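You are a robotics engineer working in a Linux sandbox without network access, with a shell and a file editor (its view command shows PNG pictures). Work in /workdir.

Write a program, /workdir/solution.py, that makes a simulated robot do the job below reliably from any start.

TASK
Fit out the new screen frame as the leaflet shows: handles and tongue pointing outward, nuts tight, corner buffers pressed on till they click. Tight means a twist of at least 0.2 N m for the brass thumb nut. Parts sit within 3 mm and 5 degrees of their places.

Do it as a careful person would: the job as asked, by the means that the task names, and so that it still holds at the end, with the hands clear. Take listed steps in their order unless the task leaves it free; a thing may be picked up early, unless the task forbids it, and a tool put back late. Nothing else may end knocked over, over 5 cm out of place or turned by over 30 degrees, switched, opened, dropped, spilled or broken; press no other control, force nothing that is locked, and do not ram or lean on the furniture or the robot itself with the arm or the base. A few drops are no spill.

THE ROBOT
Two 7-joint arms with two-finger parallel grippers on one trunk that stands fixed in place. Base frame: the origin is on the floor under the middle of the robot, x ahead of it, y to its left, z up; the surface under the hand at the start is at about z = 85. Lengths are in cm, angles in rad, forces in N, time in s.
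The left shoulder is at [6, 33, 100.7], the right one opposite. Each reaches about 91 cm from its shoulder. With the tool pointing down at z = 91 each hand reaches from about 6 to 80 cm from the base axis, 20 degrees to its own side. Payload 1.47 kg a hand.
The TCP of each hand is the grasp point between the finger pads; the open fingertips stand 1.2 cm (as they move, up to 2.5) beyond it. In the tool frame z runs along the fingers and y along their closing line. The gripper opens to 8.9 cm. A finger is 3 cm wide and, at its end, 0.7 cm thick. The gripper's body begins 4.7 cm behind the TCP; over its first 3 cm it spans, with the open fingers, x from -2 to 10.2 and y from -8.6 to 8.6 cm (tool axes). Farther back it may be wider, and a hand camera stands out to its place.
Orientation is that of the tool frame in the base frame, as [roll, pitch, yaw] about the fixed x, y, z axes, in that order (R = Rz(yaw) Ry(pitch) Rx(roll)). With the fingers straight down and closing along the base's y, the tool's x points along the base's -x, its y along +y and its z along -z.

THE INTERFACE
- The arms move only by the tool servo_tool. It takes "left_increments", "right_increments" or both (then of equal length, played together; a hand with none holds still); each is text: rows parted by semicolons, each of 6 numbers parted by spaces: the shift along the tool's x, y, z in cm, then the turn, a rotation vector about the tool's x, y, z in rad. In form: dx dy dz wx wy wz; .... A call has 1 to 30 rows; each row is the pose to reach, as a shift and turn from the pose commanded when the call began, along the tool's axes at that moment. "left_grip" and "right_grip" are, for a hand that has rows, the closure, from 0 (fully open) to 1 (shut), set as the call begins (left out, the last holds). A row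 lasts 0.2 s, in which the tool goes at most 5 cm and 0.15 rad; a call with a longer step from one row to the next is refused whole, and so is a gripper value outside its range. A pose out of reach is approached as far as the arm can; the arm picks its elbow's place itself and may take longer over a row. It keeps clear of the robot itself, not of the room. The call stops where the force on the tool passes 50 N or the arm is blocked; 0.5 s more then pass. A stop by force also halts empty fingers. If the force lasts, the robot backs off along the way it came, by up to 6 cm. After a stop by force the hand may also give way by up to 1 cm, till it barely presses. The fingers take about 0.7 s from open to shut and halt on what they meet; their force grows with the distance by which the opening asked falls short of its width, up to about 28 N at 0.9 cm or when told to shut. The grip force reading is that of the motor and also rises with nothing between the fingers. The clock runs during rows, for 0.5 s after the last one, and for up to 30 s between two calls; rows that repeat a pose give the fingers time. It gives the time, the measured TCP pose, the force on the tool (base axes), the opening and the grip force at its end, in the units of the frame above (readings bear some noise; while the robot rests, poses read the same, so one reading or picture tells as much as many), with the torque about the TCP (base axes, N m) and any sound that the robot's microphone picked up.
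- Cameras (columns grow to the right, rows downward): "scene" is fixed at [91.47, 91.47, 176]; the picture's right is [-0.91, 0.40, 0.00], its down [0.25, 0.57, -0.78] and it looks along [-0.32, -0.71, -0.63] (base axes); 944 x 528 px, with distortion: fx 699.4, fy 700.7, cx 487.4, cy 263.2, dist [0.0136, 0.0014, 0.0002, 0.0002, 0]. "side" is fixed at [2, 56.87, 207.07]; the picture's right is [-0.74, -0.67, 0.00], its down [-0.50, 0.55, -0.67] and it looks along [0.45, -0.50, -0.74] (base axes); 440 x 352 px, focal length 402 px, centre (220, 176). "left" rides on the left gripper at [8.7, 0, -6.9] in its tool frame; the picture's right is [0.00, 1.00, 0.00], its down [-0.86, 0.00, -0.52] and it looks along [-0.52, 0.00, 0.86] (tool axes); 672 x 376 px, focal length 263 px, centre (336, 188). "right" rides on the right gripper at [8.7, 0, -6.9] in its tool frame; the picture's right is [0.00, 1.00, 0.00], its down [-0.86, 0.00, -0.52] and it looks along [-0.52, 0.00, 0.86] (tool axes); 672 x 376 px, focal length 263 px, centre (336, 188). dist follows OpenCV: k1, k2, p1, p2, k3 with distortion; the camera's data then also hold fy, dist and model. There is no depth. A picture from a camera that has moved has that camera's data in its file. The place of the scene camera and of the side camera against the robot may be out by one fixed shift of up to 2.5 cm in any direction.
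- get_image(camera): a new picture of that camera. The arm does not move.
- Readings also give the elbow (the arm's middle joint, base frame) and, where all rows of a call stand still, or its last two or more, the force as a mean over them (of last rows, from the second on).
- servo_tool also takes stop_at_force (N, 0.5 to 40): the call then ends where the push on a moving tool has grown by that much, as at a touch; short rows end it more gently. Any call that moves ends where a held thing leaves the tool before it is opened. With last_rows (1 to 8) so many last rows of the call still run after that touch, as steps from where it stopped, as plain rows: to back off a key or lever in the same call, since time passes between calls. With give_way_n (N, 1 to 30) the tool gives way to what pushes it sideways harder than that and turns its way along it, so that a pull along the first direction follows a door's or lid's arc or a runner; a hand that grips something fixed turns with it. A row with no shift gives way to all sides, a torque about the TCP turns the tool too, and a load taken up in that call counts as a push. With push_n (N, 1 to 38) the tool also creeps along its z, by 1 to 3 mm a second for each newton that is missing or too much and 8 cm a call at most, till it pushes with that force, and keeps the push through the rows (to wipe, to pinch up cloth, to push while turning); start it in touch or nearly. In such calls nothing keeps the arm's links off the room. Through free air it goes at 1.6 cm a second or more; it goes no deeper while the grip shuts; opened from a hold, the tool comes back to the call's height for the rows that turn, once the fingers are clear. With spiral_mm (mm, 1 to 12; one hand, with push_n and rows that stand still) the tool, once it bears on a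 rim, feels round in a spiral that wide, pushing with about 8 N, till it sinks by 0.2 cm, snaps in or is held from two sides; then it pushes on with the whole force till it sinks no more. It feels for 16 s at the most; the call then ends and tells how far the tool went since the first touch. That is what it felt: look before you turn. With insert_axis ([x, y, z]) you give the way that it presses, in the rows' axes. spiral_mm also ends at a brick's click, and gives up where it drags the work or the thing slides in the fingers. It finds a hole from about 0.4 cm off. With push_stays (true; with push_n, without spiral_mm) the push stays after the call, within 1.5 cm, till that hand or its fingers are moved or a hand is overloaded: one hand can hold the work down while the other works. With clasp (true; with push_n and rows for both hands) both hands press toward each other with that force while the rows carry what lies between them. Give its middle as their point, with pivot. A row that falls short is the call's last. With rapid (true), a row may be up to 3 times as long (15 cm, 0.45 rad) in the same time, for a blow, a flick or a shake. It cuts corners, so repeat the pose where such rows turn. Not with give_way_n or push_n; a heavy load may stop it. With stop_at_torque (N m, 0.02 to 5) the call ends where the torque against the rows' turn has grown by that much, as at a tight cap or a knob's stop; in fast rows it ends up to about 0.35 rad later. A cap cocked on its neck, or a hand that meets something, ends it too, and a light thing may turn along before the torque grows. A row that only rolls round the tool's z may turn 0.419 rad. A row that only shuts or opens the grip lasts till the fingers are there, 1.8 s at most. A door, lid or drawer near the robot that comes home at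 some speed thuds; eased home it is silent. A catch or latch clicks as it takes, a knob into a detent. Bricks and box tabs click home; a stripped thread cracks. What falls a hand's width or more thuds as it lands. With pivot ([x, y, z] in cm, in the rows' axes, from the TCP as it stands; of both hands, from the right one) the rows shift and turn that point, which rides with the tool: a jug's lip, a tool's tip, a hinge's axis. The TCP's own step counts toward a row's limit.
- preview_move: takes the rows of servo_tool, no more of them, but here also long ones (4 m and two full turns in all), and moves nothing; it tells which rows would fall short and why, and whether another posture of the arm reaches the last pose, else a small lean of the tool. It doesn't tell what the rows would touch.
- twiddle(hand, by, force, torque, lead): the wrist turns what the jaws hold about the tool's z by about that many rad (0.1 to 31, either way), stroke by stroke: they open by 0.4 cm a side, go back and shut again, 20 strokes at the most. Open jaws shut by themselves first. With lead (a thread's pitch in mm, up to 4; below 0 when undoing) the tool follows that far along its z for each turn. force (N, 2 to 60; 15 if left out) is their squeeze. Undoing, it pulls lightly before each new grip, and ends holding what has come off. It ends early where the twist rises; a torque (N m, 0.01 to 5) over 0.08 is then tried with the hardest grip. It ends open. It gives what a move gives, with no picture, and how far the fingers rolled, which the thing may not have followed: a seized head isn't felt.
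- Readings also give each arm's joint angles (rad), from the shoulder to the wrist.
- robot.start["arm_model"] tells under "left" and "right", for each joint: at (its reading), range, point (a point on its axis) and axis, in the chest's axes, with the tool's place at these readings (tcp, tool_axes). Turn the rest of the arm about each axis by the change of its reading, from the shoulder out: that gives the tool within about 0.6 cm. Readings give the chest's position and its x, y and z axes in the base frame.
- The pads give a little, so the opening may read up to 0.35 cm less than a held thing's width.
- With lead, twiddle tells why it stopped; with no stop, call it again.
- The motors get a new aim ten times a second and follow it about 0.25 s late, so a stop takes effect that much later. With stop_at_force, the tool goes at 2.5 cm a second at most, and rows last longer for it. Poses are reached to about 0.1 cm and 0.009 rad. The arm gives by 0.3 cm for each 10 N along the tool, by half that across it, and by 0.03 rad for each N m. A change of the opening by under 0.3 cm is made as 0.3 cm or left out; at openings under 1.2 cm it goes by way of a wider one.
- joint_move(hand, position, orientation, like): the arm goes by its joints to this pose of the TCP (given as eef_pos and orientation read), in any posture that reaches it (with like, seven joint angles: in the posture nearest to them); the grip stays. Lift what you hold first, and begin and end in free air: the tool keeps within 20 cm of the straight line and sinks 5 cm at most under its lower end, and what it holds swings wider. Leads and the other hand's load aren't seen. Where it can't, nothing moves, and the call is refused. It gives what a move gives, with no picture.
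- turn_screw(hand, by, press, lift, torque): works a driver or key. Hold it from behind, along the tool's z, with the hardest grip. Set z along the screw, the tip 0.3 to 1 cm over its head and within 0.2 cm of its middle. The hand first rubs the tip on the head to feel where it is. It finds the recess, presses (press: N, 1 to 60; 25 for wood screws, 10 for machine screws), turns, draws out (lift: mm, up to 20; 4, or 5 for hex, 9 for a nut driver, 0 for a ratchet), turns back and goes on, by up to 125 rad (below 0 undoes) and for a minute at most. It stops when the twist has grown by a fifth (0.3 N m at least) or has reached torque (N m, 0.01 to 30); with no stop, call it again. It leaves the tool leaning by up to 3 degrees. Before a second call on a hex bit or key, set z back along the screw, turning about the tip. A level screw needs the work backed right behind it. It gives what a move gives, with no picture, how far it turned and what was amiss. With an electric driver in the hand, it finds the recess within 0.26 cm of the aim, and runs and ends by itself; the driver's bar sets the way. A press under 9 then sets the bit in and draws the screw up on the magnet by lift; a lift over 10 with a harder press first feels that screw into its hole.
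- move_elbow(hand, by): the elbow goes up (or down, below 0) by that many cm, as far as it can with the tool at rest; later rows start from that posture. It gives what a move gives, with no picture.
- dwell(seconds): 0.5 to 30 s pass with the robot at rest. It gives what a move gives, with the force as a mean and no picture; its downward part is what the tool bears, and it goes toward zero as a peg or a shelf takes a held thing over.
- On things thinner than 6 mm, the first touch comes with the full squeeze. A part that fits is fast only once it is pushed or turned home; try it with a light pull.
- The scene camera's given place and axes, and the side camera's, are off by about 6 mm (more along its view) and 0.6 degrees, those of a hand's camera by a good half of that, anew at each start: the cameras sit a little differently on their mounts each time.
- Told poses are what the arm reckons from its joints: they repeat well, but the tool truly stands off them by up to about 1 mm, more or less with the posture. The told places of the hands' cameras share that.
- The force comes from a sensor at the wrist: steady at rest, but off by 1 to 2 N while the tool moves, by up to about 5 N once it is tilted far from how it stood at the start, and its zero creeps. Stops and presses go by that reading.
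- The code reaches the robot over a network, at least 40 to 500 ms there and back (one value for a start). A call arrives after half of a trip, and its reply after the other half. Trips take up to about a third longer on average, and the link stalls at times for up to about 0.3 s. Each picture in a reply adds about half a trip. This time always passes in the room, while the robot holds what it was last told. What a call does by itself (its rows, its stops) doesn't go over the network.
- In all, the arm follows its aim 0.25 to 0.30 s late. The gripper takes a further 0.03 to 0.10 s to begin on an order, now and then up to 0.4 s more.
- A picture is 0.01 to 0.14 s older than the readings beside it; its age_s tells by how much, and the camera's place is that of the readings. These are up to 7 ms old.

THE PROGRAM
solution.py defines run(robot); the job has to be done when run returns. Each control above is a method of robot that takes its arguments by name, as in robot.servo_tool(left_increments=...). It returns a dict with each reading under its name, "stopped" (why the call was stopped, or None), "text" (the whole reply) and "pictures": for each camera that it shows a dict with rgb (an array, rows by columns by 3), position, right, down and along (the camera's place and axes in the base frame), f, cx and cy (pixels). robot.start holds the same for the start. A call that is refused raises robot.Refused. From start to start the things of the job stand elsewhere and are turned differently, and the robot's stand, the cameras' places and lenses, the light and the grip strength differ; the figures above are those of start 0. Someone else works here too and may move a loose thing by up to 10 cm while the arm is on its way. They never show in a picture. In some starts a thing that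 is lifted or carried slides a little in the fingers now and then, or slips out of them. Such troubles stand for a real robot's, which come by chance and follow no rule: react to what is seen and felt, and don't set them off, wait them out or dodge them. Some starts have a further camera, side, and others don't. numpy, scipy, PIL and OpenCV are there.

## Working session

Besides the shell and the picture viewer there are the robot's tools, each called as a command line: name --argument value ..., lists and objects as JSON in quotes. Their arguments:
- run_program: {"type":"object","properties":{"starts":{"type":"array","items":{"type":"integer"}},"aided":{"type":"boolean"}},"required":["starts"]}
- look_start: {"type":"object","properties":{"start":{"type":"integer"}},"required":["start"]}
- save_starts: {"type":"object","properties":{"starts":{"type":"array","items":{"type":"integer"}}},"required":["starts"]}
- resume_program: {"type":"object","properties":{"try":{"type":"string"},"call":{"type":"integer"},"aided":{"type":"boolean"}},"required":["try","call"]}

Start 0 reads:
time_s: 0.0
left_eef_pos: [35.66, 59.88, 118.17]
left_orientation: [3.141, 0.004, -3.14]
left_wrist_force: [0.0, 0.0, 0.0]
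left_moment: [0.0, 0.0, 0.0]
left_grip_width: 8.88
left_grasp_force: 0.1
left_joint angles: [-0.604, -0.195, -0.112, 1.627, -0.021, 1.707, 2.428]
left_elbow: [5.19, 33.2, 130.5]
right_eef_pos: [34.91, -60.74, 110.49]
right_orientation: [-3.142, 0.0, -3.14]
right_wrist_force: [0.0, 0.0, 0.0]
right_moment: [0.0, 0.0, 0.0]
right_grip_width: 8.88
right_grasp_force: 0.1
right_joint angles: [-0.738, -0.257, -0.023, 1.913, -0.005, 1.485, 2.381]
right_elbow: [4.2, -31.5, 130.4]
chest position: [0.01, 0.0, 100.71]
chest axes: [[1.0, -0.0002, 0.0], [0.0002, 1.0, 0.0], [0.0, 0.0, 1.0]]
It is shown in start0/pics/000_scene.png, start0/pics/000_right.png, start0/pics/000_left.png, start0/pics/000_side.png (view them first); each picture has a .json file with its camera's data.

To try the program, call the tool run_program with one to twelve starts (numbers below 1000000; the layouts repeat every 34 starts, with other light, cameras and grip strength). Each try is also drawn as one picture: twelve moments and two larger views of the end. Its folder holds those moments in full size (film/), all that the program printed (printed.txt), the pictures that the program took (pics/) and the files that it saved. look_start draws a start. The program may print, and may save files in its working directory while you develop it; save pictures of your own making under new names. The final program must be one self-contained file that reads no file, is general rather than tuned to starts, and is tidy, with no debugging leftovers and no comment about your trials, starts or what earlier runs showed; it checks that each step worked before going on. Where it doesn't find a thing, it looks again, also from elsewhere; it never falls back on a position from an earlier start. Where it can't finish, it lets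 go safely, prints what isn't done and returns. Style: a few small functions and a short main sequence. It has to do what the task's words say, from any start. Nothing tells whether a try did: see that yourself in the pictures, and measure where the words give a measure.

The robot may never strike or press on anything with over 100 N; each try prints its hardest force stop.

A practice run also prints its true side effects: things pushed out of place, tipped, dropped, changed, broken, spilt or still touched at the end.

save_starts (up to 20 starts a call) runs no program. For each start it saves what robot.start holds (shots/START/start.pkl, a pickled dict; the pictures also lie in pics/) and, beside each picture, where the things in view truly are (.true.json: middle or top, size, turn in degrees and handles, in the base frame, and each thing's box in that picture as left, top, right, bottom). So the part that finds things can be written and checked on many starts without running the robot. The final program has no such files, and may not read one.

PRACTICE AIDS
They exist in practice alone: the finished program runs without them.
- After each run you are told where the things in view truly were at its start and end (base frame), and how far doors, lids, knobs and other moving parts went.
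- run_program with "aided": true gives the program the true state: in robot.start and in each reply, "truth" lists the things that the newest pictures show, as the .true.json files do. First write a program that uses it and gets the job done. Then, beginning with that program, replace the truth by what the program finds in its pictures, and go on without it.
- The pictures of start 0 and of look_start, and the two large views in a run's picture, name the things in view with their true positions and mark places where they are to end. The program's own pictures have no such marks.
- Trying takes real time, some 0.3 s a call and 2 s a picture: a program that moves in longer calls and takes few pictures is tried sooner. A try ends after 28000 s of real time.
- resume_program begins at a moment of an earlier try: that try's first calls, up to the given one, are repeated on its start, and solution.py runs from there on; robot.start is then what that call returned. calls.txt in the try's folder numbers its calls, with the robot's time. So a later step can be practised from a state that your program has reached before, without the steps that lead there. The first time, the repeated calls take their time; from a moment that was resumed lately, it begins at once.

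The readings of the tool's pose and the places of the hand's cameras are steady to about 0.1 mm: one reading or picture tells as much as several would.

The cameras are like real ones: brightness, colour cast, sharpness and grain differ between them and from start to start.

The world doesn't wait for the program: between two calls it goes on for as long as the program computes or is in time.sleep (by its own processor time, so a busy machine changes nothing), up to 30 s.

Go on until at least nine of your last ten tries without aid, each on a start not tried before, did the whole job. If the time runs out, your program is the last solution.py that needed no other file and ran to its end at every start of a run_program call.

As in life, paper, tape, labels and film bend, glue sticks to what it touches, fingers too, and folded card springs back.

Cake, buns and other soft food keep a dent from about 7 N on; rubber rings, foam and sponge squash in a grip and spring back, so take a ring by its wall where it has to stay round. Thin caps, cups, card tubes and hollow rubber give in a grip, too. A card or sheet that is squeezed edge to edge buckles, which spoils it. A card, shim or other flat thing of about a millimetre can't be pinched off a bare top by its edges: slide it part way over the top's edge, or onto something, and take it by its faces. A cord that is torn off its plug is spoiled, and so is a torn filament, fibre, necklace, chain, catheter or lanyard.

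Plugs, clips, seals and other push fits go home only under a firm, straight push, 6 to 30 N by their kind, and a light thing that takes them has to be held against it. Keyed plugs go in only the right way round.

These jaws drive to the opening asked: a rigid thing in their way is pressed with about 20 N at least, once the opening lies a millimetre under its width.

```bash
cd /workdir; ls -laR . | head -50; cat start0/pics/*.json; nproc; free -g; python3 -V; pip list 2>/dev/null
```

```text
.:
total 16
drwxr-xr-x  4 agent agent 4096 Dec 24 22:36 .
drwxr-xr-x 22 root  root  4096 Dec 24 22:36 ..
drwxr-xr-x  2 agent agent 4096 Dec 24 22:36 pics
drwxr-xr-x  3 agent agent 4096 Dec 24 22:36 start0

./pics:
total 8
drwxr-xr-x 2 agent agent 4096 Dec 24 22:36 .
drwxr-xr-x 4 agent agent 4096 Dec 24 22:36 ..

./start0:
total 12
drwxr-xr-x 3 agent agent 4096 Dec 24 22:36 .
drwxr-xr-x 4 agent agent 4096 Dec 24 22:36 ..
drwxr-xr-x 2 agent agent 4096 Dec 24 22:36 pics

./start0/pics:
total 1692
drwxr-xr-x 2 agent agent   4096 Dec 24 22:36 .
drwxr-xr-x 3 agent agent   4096 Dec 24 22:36 ..
-rw-r--r-- 1 agent agent    189 Jan  1  1970 000_left.json
-rw-r--r-- 1 agent agent 340388 Jan  1  1970 000_left.png
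-rw-r--r-- 1 agent agent    195 Jan  1  1970 000_right.json
-rw-r--r-- 1 agent agent 353127 Jan  1  1970 000_right.png
-rw-r--r-- 1 agent agent    271 Jan  1  1970 000_scene.json
-rw-r--r-- 1 agent agent 716406 Jan  1  1970 000_scene.png
-rw-r--r-- 1 agent agent    195 Jan  1  1970 000_side.json
-rw-r--r-- 1 agent agent 287782 Jan  1  1970 000_side.png
{"position": [26.98, 59.89, 125.11], "right": [-0.0016, 1.0, -0.0003], "down": [0.8541, 0.0014, 0.52], "along": [0.52, 0.0006, -0.8541], "f": 262.7, "cx": 336.0, "cy": 188.0, "age_s": 0.04}{"position": [26.27, -60.76, 117.47], "right": [-0.0005, 1.0, -0.0014], "down": [0.8557, 0.0011, 0.5174], "along": [0.5174, -0.0009, -0.8557], "f": 262.7, "cx": 336.0, "cy": 188.0, "age_s": 0.02}{"position": [91.47, 91.47, 176.0], "right": [-0.9147, 0.4041, 0.0], "down": [0.253, 0.5727, -0.7797], "along": [-0.3151, -0.7132, -0.6261], "f": 699.4, "cx": 487.4, "cy": 263.2, "fy": 700.7, "dist": [0.0136, 0.0014, 0.0002, 0.0002, 0], "model": "radial", "age_s": 0.067}{"position": [2.0, 56.87, 207.07], "right": [-0.7422, -0.6701, 0.0], "down": [-0.4981, 0.5516, -0.6691], "along": [0.4484, -0.4966, -0.7432], "f": 401.8, "cx": 220.0, "cy": 176.0, "age_s": 0.048}2
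               total        used        free      shared  buff/cache   available
Mem:               3           0           3           0           0           3
Swap:              0           0           0
Python 3.13.15
```

View /workdir/start0/pics/000_scene.png

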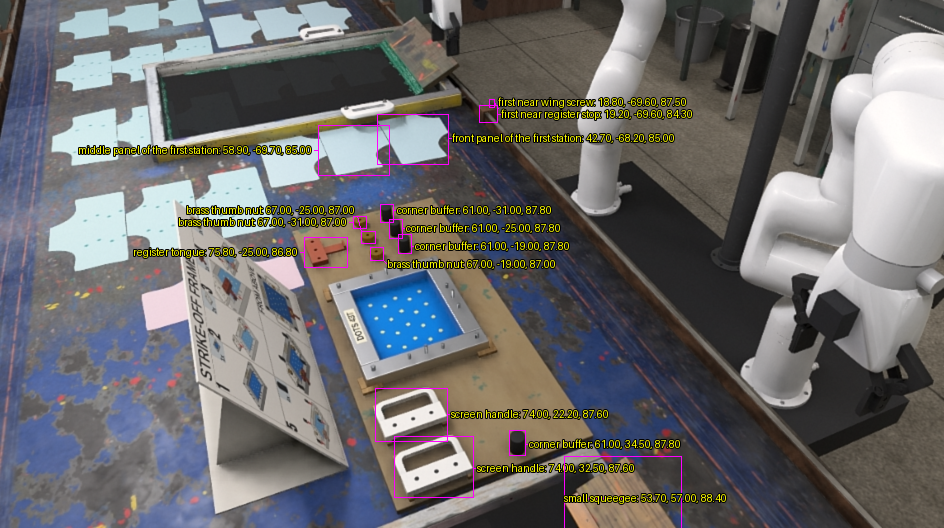

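View /workdir/start0/pics/000_right.png

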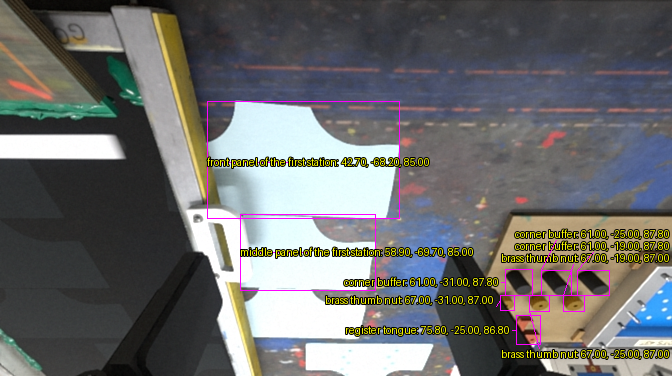

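View /workdir/start0/pics/000_left.png

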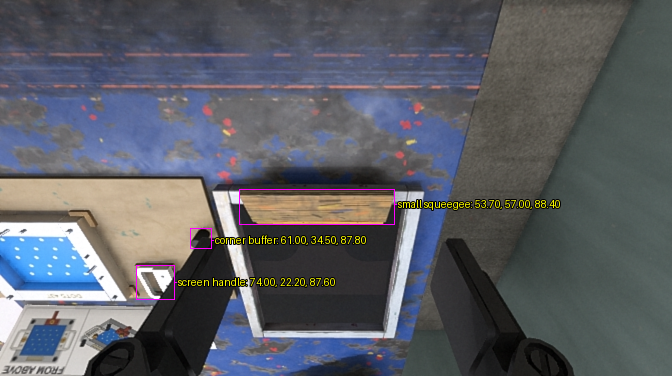

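View /workdir/start0/pics/000_side.png

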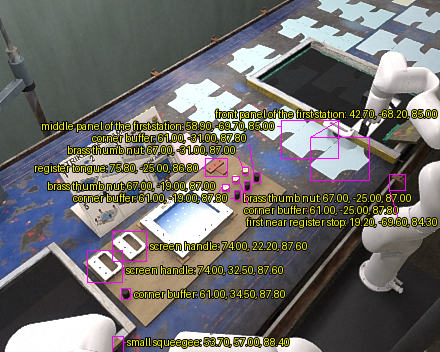

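save_starts --starts '[0,1,2,3,4,5,6,7,8,9,10,11]'

```text
shots/0: start.pkl, pics/000_scene.true.json, pics/000_right.true.json, pics/000_left.true.json, pics/000_side.true.json
shots/1: start.pkl, pics/000_scene.true.json, pics/000_right.true.json, pics/000_left.true.json, pics/000_side.true.json
shots/2: start.pkl, pics/000_scene.true.json, pics/000_right.true.json, pics/000_left.true.json, pics/000_side.true.json
shots/3: start.pkl, pics/000_scene.true.json, pics/000_right.true.json, pics/000_left.true.json, pics/000_side.true.json
shots/4: start.pkl, pics/000_scene.true.json, pics/000_right.true.json, pics/000_left.true.json, pics/000_side.true.json
shots/5: start.pkl, pics/000_scene.true.json, pics/000_right.true.json, pics/000_left.true.json, pics/000_side.true.json
shots/6: start.pkl, pics/000_scene.true.json, pics/000_right.true.json, pics/000_left.true.json, pics/000_side.true.json
shots/7: start.pkl, pics/000_scene.true.json, pics/000_right.true.json, pics/000_left.true.json, pics/000_side.true.json
shots/8: start.pkl, pics/000_scene.true.json, pics/000_right.true.json, pics/000_left.true.json, pics/000_side.true.json
shots/9: start.pkl, pics/000_scene.true.json, pics/000_right.true.json, pics/000_left.true.json, pics/000_side.true.json
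shots/10: start.pkl, pics/000_scene.true.json, pics/000_right.true.json, pics/000_left.true.json, pics/000_side.true.json
shots/11: start.pkl, pics/000_scene.true.json, pics/000_right.true.json, pics/000_left.true.json, pics/000_side.true.json
```

look_start --start 1

```text
time_s: 0.0
left_eef_pos: [35.73, 59.83, 111.64]
left_orientation: [3.14, 0.0, -3.142]
left_wrist_force: [0.0, 0.0, 0.0]
left_moment: [0.0, 0.0, 0.0]
left_grip_width: 8.89
left_grasp_force: 0.1
left_joint angles: [-0.714, -0.251, -0.017, 1.874, -0.005, 1.518, 2.412]
left_elbow: [4.3, 31.6, 130.39]
right_eef_pos: [34.81, -17.89, 119.6]
right_orientation: [-3.142, 0.0, -3.141]
right_wrist_force: [0.0, 0.0, 0.0]
right_moment: [0.0, 0.0, 0.0]
right_grip_width: 8.89
right_grasp_force: 0.2
right_joint angles: [1.161, -0.48, -0.438, 1.77, -0.204, 1.808, -2.424]
right_elbow: [4.29, -42.4, 128.9]
chest position: [0.01, 0.0, 100.69]
chest axes: [[1.0, -0.0002, 0.0], [0.0002, 1.0, 0.0], [0.0, 0.0, 1.0]]
pictures: runs/002_start1/pics/000_scene.png, runs/002_start1/pics/000_right.png, runs/002_start1/pics/000_left.png, runs/002_start1/pics/000_side.png
```

```bash
cd /workdir; ls shots/0 shots/0/pics; cat shots/0/pics/000_scene.true.json; echo; python3 -c "
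import pickle
s=pickle.load(open('shots/0/start.pkl','rb'))
for k,v in s.items():
    if k=='pictures':
        for c,p in v.items(): print(c,{a:(b if a!='rgb' else b.shape) for a,b in p.items()})
    else: print(k,repr(v))
"
python3 -c "import cv2,scipy,numpy,PIL;print(cv2.__version__,scipy.__version__,numpy.__version__,PIL.__version__)"
```

```text
shots/0:
pics
start.pkl

shots/0/pics:
000_left.json
000_left.png
000_left.true.json
000_right.json
000_right.png
000_right.true.json
000_scene.json
000_scene.png
000_scene.true.json
000_side.json
000_side.png
000_side.true.json
{"time_s": 0.0, "things": [{"name": "screen handle", "centre": [74.0, 32.5, 87.6], "size": [7.2, 10.0, 1.2], "yaw": -90.0, "tilt": 0, "foot_top_z": [87.0, 88.2], "box": [394, 436, 473, 497]}, {"name": "screen handle", "centre": [74.0, 22.2, 87.6], "size": [7.2, 10.0, 1.2], "yaw": -90.0, "tilt": 0, "foot_top_z": [87.0, 88.2], "box": [375, 388, 447, 441]}, {"name": "register tongue", "centre": [75.8, -25.0, 86.8], "size": [7.6, 8.0, 1.2], "yaw": 180.0, "tilt": 0, "foot_top_z": [86.2, 87.4], "box": [304, 237, 347, 267]}, {"name": "brass thumb nut", "centre": [67.0, -19.0, 87.0], "size": [2.7, 2.7, 1.6], "yaw": -90.0, "tilt": 0, "foot_top_z": [86.2, 87.8], "box": [370, 247, 383, 260]}, {"name": "brass thumb nut", "centre": [67.0, -25.0, 87.0], "size": [2.7, 2.7, 1.6], "yaw": -90.0, "tilt": 0, "foot_top_z": [86.2, 87.8], "box": [361, 231, 375, 243]}, {"name": "brass thumb nut", "centre": [67.0, -31.0, 87.0], "size": [2.7, 2.7, 1.6], "yaw": -90.0, "tilt": 0, "foot_top_z": [86.2, 87.8], "box": [353, 216, 366, 228]}, {"name": "corner buffer", "centre": [61.0, 34.5, 87.8], "size": [2.4, 2.4, 3.2], "yaw": -90.0, "tilt": 0, "foot_top_z": [86.2, 89.4], "box": [509, 430, 525, 455]}, {"name": "corner buffer", "centre":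 [61.0, -19.0, 87.8], "size": [2.4, 2.4, 3.2], "yaw": -90.0, "tilt": 0, "foot_top_z": [86.2, 89.4], "box": [398, 234, 411, 253]}, {"name": "corner buffer", "centre": [61.0, -25.0, 87.8], "size": [2.4, 2.4, 3.2], "yaw": -90.0, "tilt": 0, "foot_top_z": [86.2, 89.4], "box": [389, 219, 402, 238]}, {"name": "corner buffer", "centre": [61.0, -31.0, 87.8], "size": [2.4, 2.4, 3.2], "yaw": -90.0, "tilt": 0, "foot_top_z": [86.2, 89.4], "box": [380, 204, 393, 222]}, {"name": "front panel of the first station", "centre": [42.7, -68.2, 85.0], "corners": [[50.2, -53.1, 85.0], [38.8, -52.5, 85.0], [38.4, -82.5, 85.0], [49.0, -84.9, 85.0]], "top_z": 85.0, "own_corners": [[38.8, -52.5, 85.0], [38.4, -82.5, 85.0], [49.0, -84.9, 85.0], [50.2, -53.1, 85.0]], "lies_open": 1.0, "box": [377, 114, 448, 164]}, {"name": "first near wing screw", "centre": [18.8, -69.6, 87.5], "handles": [[18.8, -69.6, 87.7]], "moves": "turns", "axis": [0.0, 0.0, 1.0], "pivot": [18.8, -69.6, 85.0], "now": 0.0, "shut_open": [0.0, 180.0], "box": [489, 99, 494, 107]}, {"name": "first near register stop", "centre": [19.2, -69.6, 84.3], "handles": [[18.8, -69.7, 85.4]], "moves": "slides", "axis": [0.0, -1.0, 0.0], "now": 0.0, "shut_open": [-4.0, 4.0], "box": [479, 105, 497, 122]}, {"name": "small squeegee", "centre": [53.7, 57.0, 88.4], "size": [24.0, 11.0, 1.9], "yaw": -90.0, "tilt": 28, "foot_top_z": [85.0, 91.8], "box": [564, 456, 681, 535]}, {"name": "middle panel of the first station", "centre": [58.9, -69.7, 85.0], "corners": [[66.4, -55.0, 85.0], [55.0, -54.2, 85.0], [54.7, -84.0, 85.0], [65.1, -86.0, 85.0]], "top_z": 85.0, "own_corners": [[55.0, -54.2, 85.0], [54.7, -84.0, 85.0], [65.1, -86.0, 85.0], [66.4, -55.0, 85.0]], "lies_open": 1.0, "box": [318, 125, 389, 175]}]}
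stopped None
text 'time_s: 0.0\nleft_eef_pos: [35.66, 59.88, 118.17]\nleft_orientation: [3.141, 0.004, -3.14]\nleft_wrist_force: [0.0, 0.0, 0.0]\nleft_moment: [0.0, 0.0, 0.0]\nleft_grip_width: 8.88\nleft_grasp_force: 0.1\nleft_joint angles: [-0.604, -0.195, -0.112, 1.627, -0.021, 1.707, 2.428]\nleft_elbow: [5.19, 33.2, 130.5]\nright_eef_pos: [34.91, -60.74, 110.49]\nright_orientation: [-3.142, 0.0, -3.14]\nright_wrist_force: [0.0, 0.0, 0.0]\nright_moment: [0.0, 0.0, 0.0]\nright_grip_width: 8.88\nright_grasp_force: 0.1\nright_joint angles: [-0.738, -0.257, -0.023, 1.913, -0.005, 1.485, 2.381]\nright_elbow: [4.2, -31.5, 130.4]\nchest position: [0.01, 0.0, 100.71]\nchest axes: [[1.0, -0.0002, 0.0], [0.0002, 1.0, 0.0], [0.0, 0.0, 1.0]]'
time_s 0.0
left_eef_pos [35.66, 59.88, 118.17]
left_orientation [3.141, 0.004, -3.14]
left_wrist_force [0.0, 0.0, 0.0]
left_moment [0.0, 0.0, 0.0]
left_grip_width 8.88
left_grasp_force 0.1
left_joint angles [-0.604, -0.195, -0.112, 1.627, -0.021, 1.707, 2.428]
left_elbow [5.19, 33.2, 130.5]
right_eef_pos [34.91, -60.74, 110.49]
right_orientation [-3.142, 0.0, -3.14]
right_wrist_force [0.0, 0.0, 0.0]
right_moment [0.0, 0.0, 0.0]
right_grip_width 8.88
right_grasp_force 0.1
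right_joint angles [-0.738, -0.257, -0.023, 1.913, -0.005, 1.485, 2.381]
right_elbow [4.2, -31.5, 130.4]
chest position [0.01, 0.0, 100.71]
chest axes [[1.0, -0.0002, 0.0], [0.0002, 1.0, 0.0], [0.0, 0.0, 1.0]]
scene {'position': array([ 91.47,  91.47, 176.  ]), 'right': array([-0.9147,  0.4041,  0.    ]), 'down': array([ 0.253 ,  0.5727, -0.7797]), 'along': array([-0.3151, -0.7132, -0.6261]), 'f': 699.4, 'cx': 487.4, 'cy': 263.2, 'fy': 700.7, 'dist': array([0.0136, 0.0014, 0.0002, 0.0002, 0.    ]), 'model': 'radial', 'age_s': 0.067, 'rgb': (528, 944, 3)}
right {'position': array([ 26.27, -60.76, 117.47]), 'right': array([-5.0e-04,  1.0e+00, -1.4e-03]), 'down': array([0.8557, 0.0011, 0.5174]), 'along': array([ 0.5174, -0.0009, -0.8557]), 'f': 262.7, 'cx': 336.0, 'cy': 188.0, 'age_s': 0.02, 'rgb': (376, 672, 3)}
left {'position': array([ 26.98,  59.89, 125.11]), 'right': array([-1.6e-03,  1.0e+00, -3.0e-04]), 'down': array([0.8541, 0.0014, 0.52  ]), 'along': array([ 5.200e-01,  6.000e-04, -8.541e-01]), 'f': 262.7, 'cx': 336.0, 'cy': 188.0, 'age_s': 0.04, 'rgb': (376, 672, 3)}
side {'position': array([  2.  ,  56.87, 207.07]), 'right': array([-0.7422, -0.6701,  0.    ]), 'down': array([-0.4981,  0.5516, -0.6691]), 'along': array([ 0.4484, -0.4966, -0.7432]), 'f': 401.8, 'cx': 220.0, 'cy': 176.0, 'age_s': 0.048, 'rgb': (352, 440, 3)}
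arm_model {'left': {'at': [-0.60423, -0.19478, -0.11205, 1.62665, -0.02042, 1.70606, 2.42723], 'range': [[-3.05433, 3.05433], [-2.02458, 2.05949], [-3.05433, 3.05433], [-0.05236, 3.15905], [-3.05433, 3.05433], [-1.65806, 3.10669], [-3.05433, 3.05433]], 'point': [[6.0, 33.0, 0.0], [6.0, 33.0, 0.0], [1.33, 29.78, 28.75], [5.21, 33.17, 29.76], [29.86, 54.9, 42.13], [29.86, 54.9, 42.13], [35.62, 59.9, 32.45]], 'axis': [[0.0, 0.0, -1.0], [-0.5682, 0.8229, 0.0], [0.1593, 0.11, -0.9811], [-0.6549, 0.7554, -0.0217], [-0.7465, -0.6511, -0.1373], [-0.6572, 0.7537, -0.0014], [-0.0027, -0.0005, 1.0]], 'slides': [False, False, False, False, False, False, False], 'tcp': [35.66, 59.91, 17.47], 'tool_axes': [[-1.0, -0.0027, -0.0027], [-0.0027, 1.0, 0.0005], [0.0027, 0.0005, -1.0]]}, 'right': {'at': [-0.73775, -0.25569, -0.02217, 1.91236, -0.00611, 1.48475, 2.3815], 'range': [[-3.05433, 3.05433], [-2.02458, 2.05949], [-3.05433, 3.05433], [-0.05236, 3.15905], [-3.05433, 3.05433], [-1.65806, 3.10669], [-3.05433, 3.05433]], 'point': [[6.0, -33.0, 0.0], [6.0, -33.0, 0.0], [0.51, -28.01, 28.35], [4.19, -31.52, 29.67], [29.41, -55.48, 34.46], [29.41, -55.48, 34.46], [34.92, -60.72, 24.76]], 'axis': [[0.0, 0.0, 1.0], [0.6726, 0.74, 0.0], [-0.1872, 0.1702, 0.9675], [0.6884, 0.7254, 0.0056], [0.723, -0.6855, -0.0857], [0.688, 0.7257, -0.0004], [-0.0002, -0.0004, -1.0]], 'slides': [False, False, False, False, False, False, False], 'tcp': [34.92, -60.72, 9.78], 'tool_axes': [[-1.0, -0.0015, 0.0002], [-0.0015, 1.0, -0.0004], [-0.0002, -0.0004, -1.0]]}}
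4.12.0 1.16.1 2.3.5 12.3.0
```

```bash
cd /workdir; mkdir -p tmp; python3 -c "
import cv2,numpy as np
ims=[cv2.imread(f'shots/{i}/pics/000_scene.png') for i in range(12)]
print([i.shape for i in ims])
ims=[cv2.resize(i,(944,528)) for i in ims]
cv2.imwrite('tmp/a.png',np.vstack([np.hstack(ims[i:i+2]) for i in (0,2,4)]))
cv2.imwrite('tmp/b.png',np.vstack([np.hstack(ims[i:i+2]) for i in (6,8,10)]))
"
```

```text
[(528, 944, 3), (528, 944, 3), (528, 944, 3), (528, 944, 3), (528, 944, 3), (528, 944, 3), (528, 944, 3), (528, 944, 3), (528, 944, 3), (528, 944, 3), (528, 944, 3), (528, 944, 3)]
```

View /workdir/tmp/a.png

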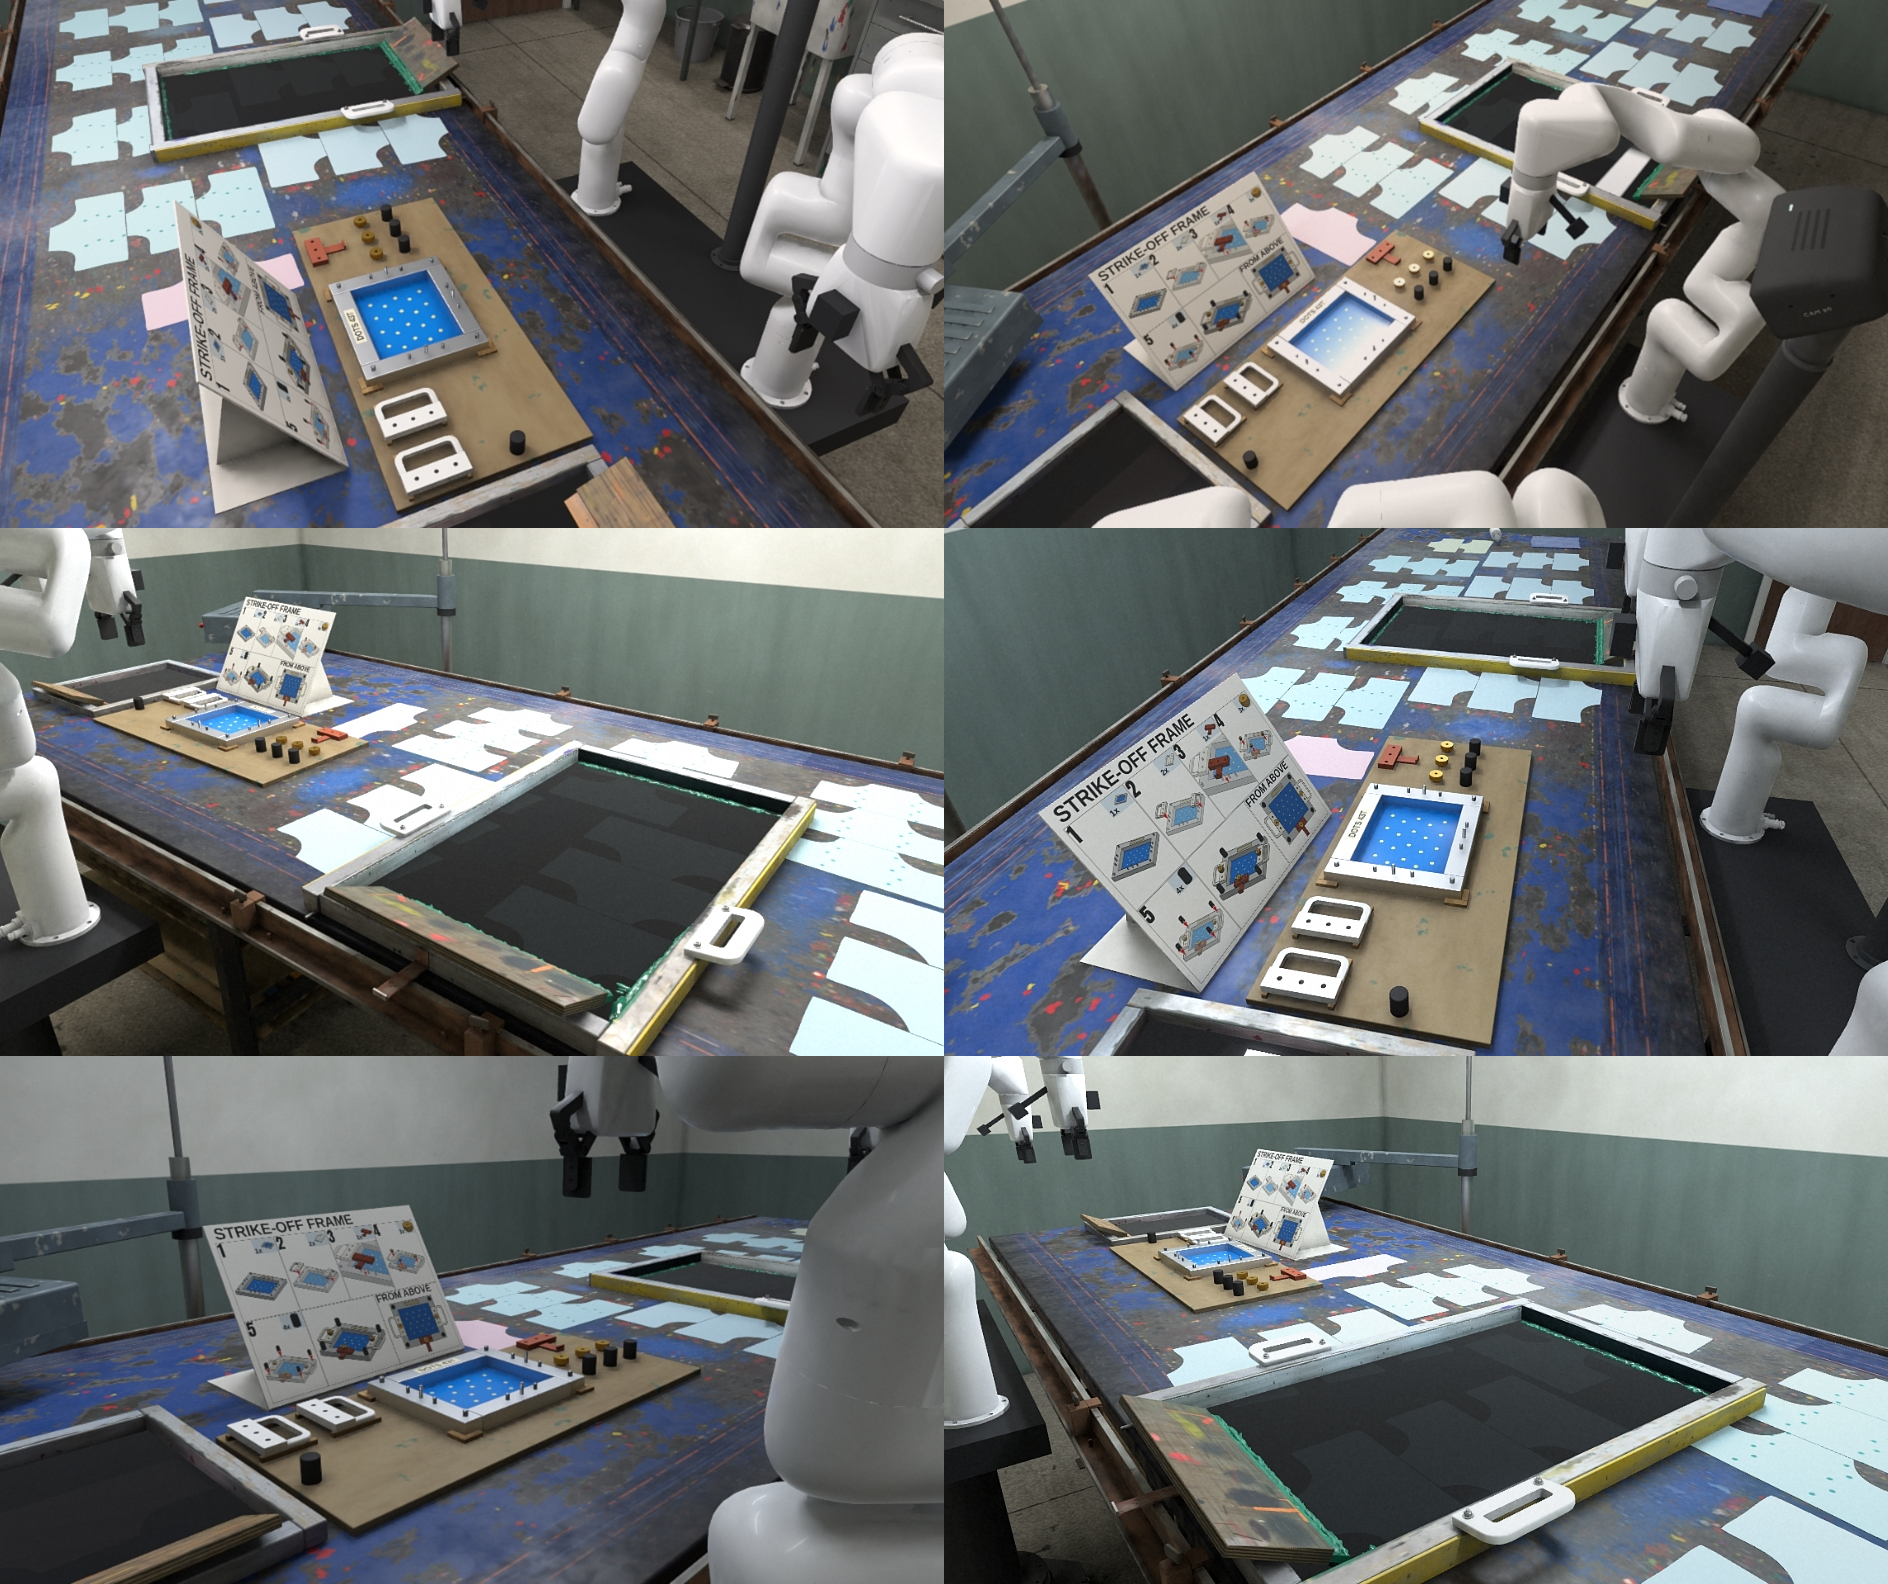

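save_starts --starts '[12,13,14,15,16,17,18,19,20,21,22,23,24,25,26,27,28,29,30,31]'

```text
shots/12: start.pkl, pics/000_scene.true.json, pics/000_right.true.json, pics/000_left.true.json, pics/000_side.true.json
shots/13: start.pkl, pics/000_scene.true.json, pics/000_right.true.json, pics/000_left.true.json, pics/000_side.true.json
shots/14: start.pkl, pics/000_scene.true.json, pics/000_right.true.json, pics/000_left.true.json, pics/000_side.true.json
shots/15: start.pkl, pics/000_scene.true.json, pics/000_right.true.json, pics/000_left.true.json, pics/000_side.true.json
shots/16: start.pkl, pics/000_scene.true.json, pics/000_right.true.json, pics/000_left.true.json, pics/000_side.true.json
shots/17: start.pkl, pics/000_scene.true.json, pics/000_right.true.json, pics/000_left.true.json, pics/000_side.true.json
shots/18: start.pkl, pics/000_scene.true.json, pics/000_right.true.json, pics/000_left.true.json, pics/000_side.true.json
shots/19: start.pkl, pics/000_scene.true.json, pics/000_right.true.json, pics/000_left.true.json, pics/000_side.true.json
shots/20: start.pkl, pics/000_scene.true.json, pics/000_right.true.json, pics/000_left.true.json, pics/000_side.true.json
shots/21: start.pkl, pics/000_scene.true.json, pics/000_right.true.json, pics/000_left.true.json, pics/000_side.true.json
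shots/22: start.pkl, pics/000_scene.true.json, pics/000_right.true.json, pics/000_left.true.json, pics/000_side.true.json
shots/23: start.pkl, pics/000_scene.true.json, pics/000_right.true.json, pics/000_left.true.json, pics/000_side.true.json
shots/24: start.pkl, pics/000_scene.true.json, pics/000_right.true.json, pics/000_left.true.json, pics/000_side.true.json
shots/25: start.pkl, pics/000_scene.true.json, pics/000_right.true.json, pics/000_left.true.json, pics/000_side.true.json
shots/26: start.pkl, pics/000_scene.true.json, pics/000_right.true.json, pics/000_left.true.json, pics/000_side.true.json
shots/27: start.pkl, pics/000_scene.true.json, pics/000_right.true.json, pics/000_left.true.json, pics/000_side.true.json
shots/28: start.pkl, pics/000_scene.true.json, pics/000_right.true.json, pics/000_left.true.json, pics/000_side.true.json
shots/29: start.pkl, pics/000_scene.true.json, pics/000_right.true.json, pics/000_left.true.json, pics/000_side.true.json
shots/30: start.pkl, pics/000_scene.true.json, pics/000_right.true.json, pics/000_left.true.json, pics/000_side.true.json
shots/31: start.pkl, pics/000_scene.true.json, pics/000_right.true.json, pics/000_left.true.json, pics/000_side.true.json
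```

save_starts --starts '[32,33,34,35]'

```text
shots/32: start.pkl, pics/000_scene.true.json, pics/000_right.true.json, pics/000_left.true.json, pics/000_side.true.json
shots/33: start.pkl, pics/000_scene.true.json, pics/000_right.true.json, pics/000_left.true.json, pics/000_side.true.json
shots/34: start.pkl, pics/000_scene.true.json, pics/000_right.true.json, pics/000_left.true.json, pics/000_side.true.json
shots/35: start.pkl, pics/000_scene.true.json, pics/000_right.true.json, pics/000_left.true.json, pics/000_side.true.json
```

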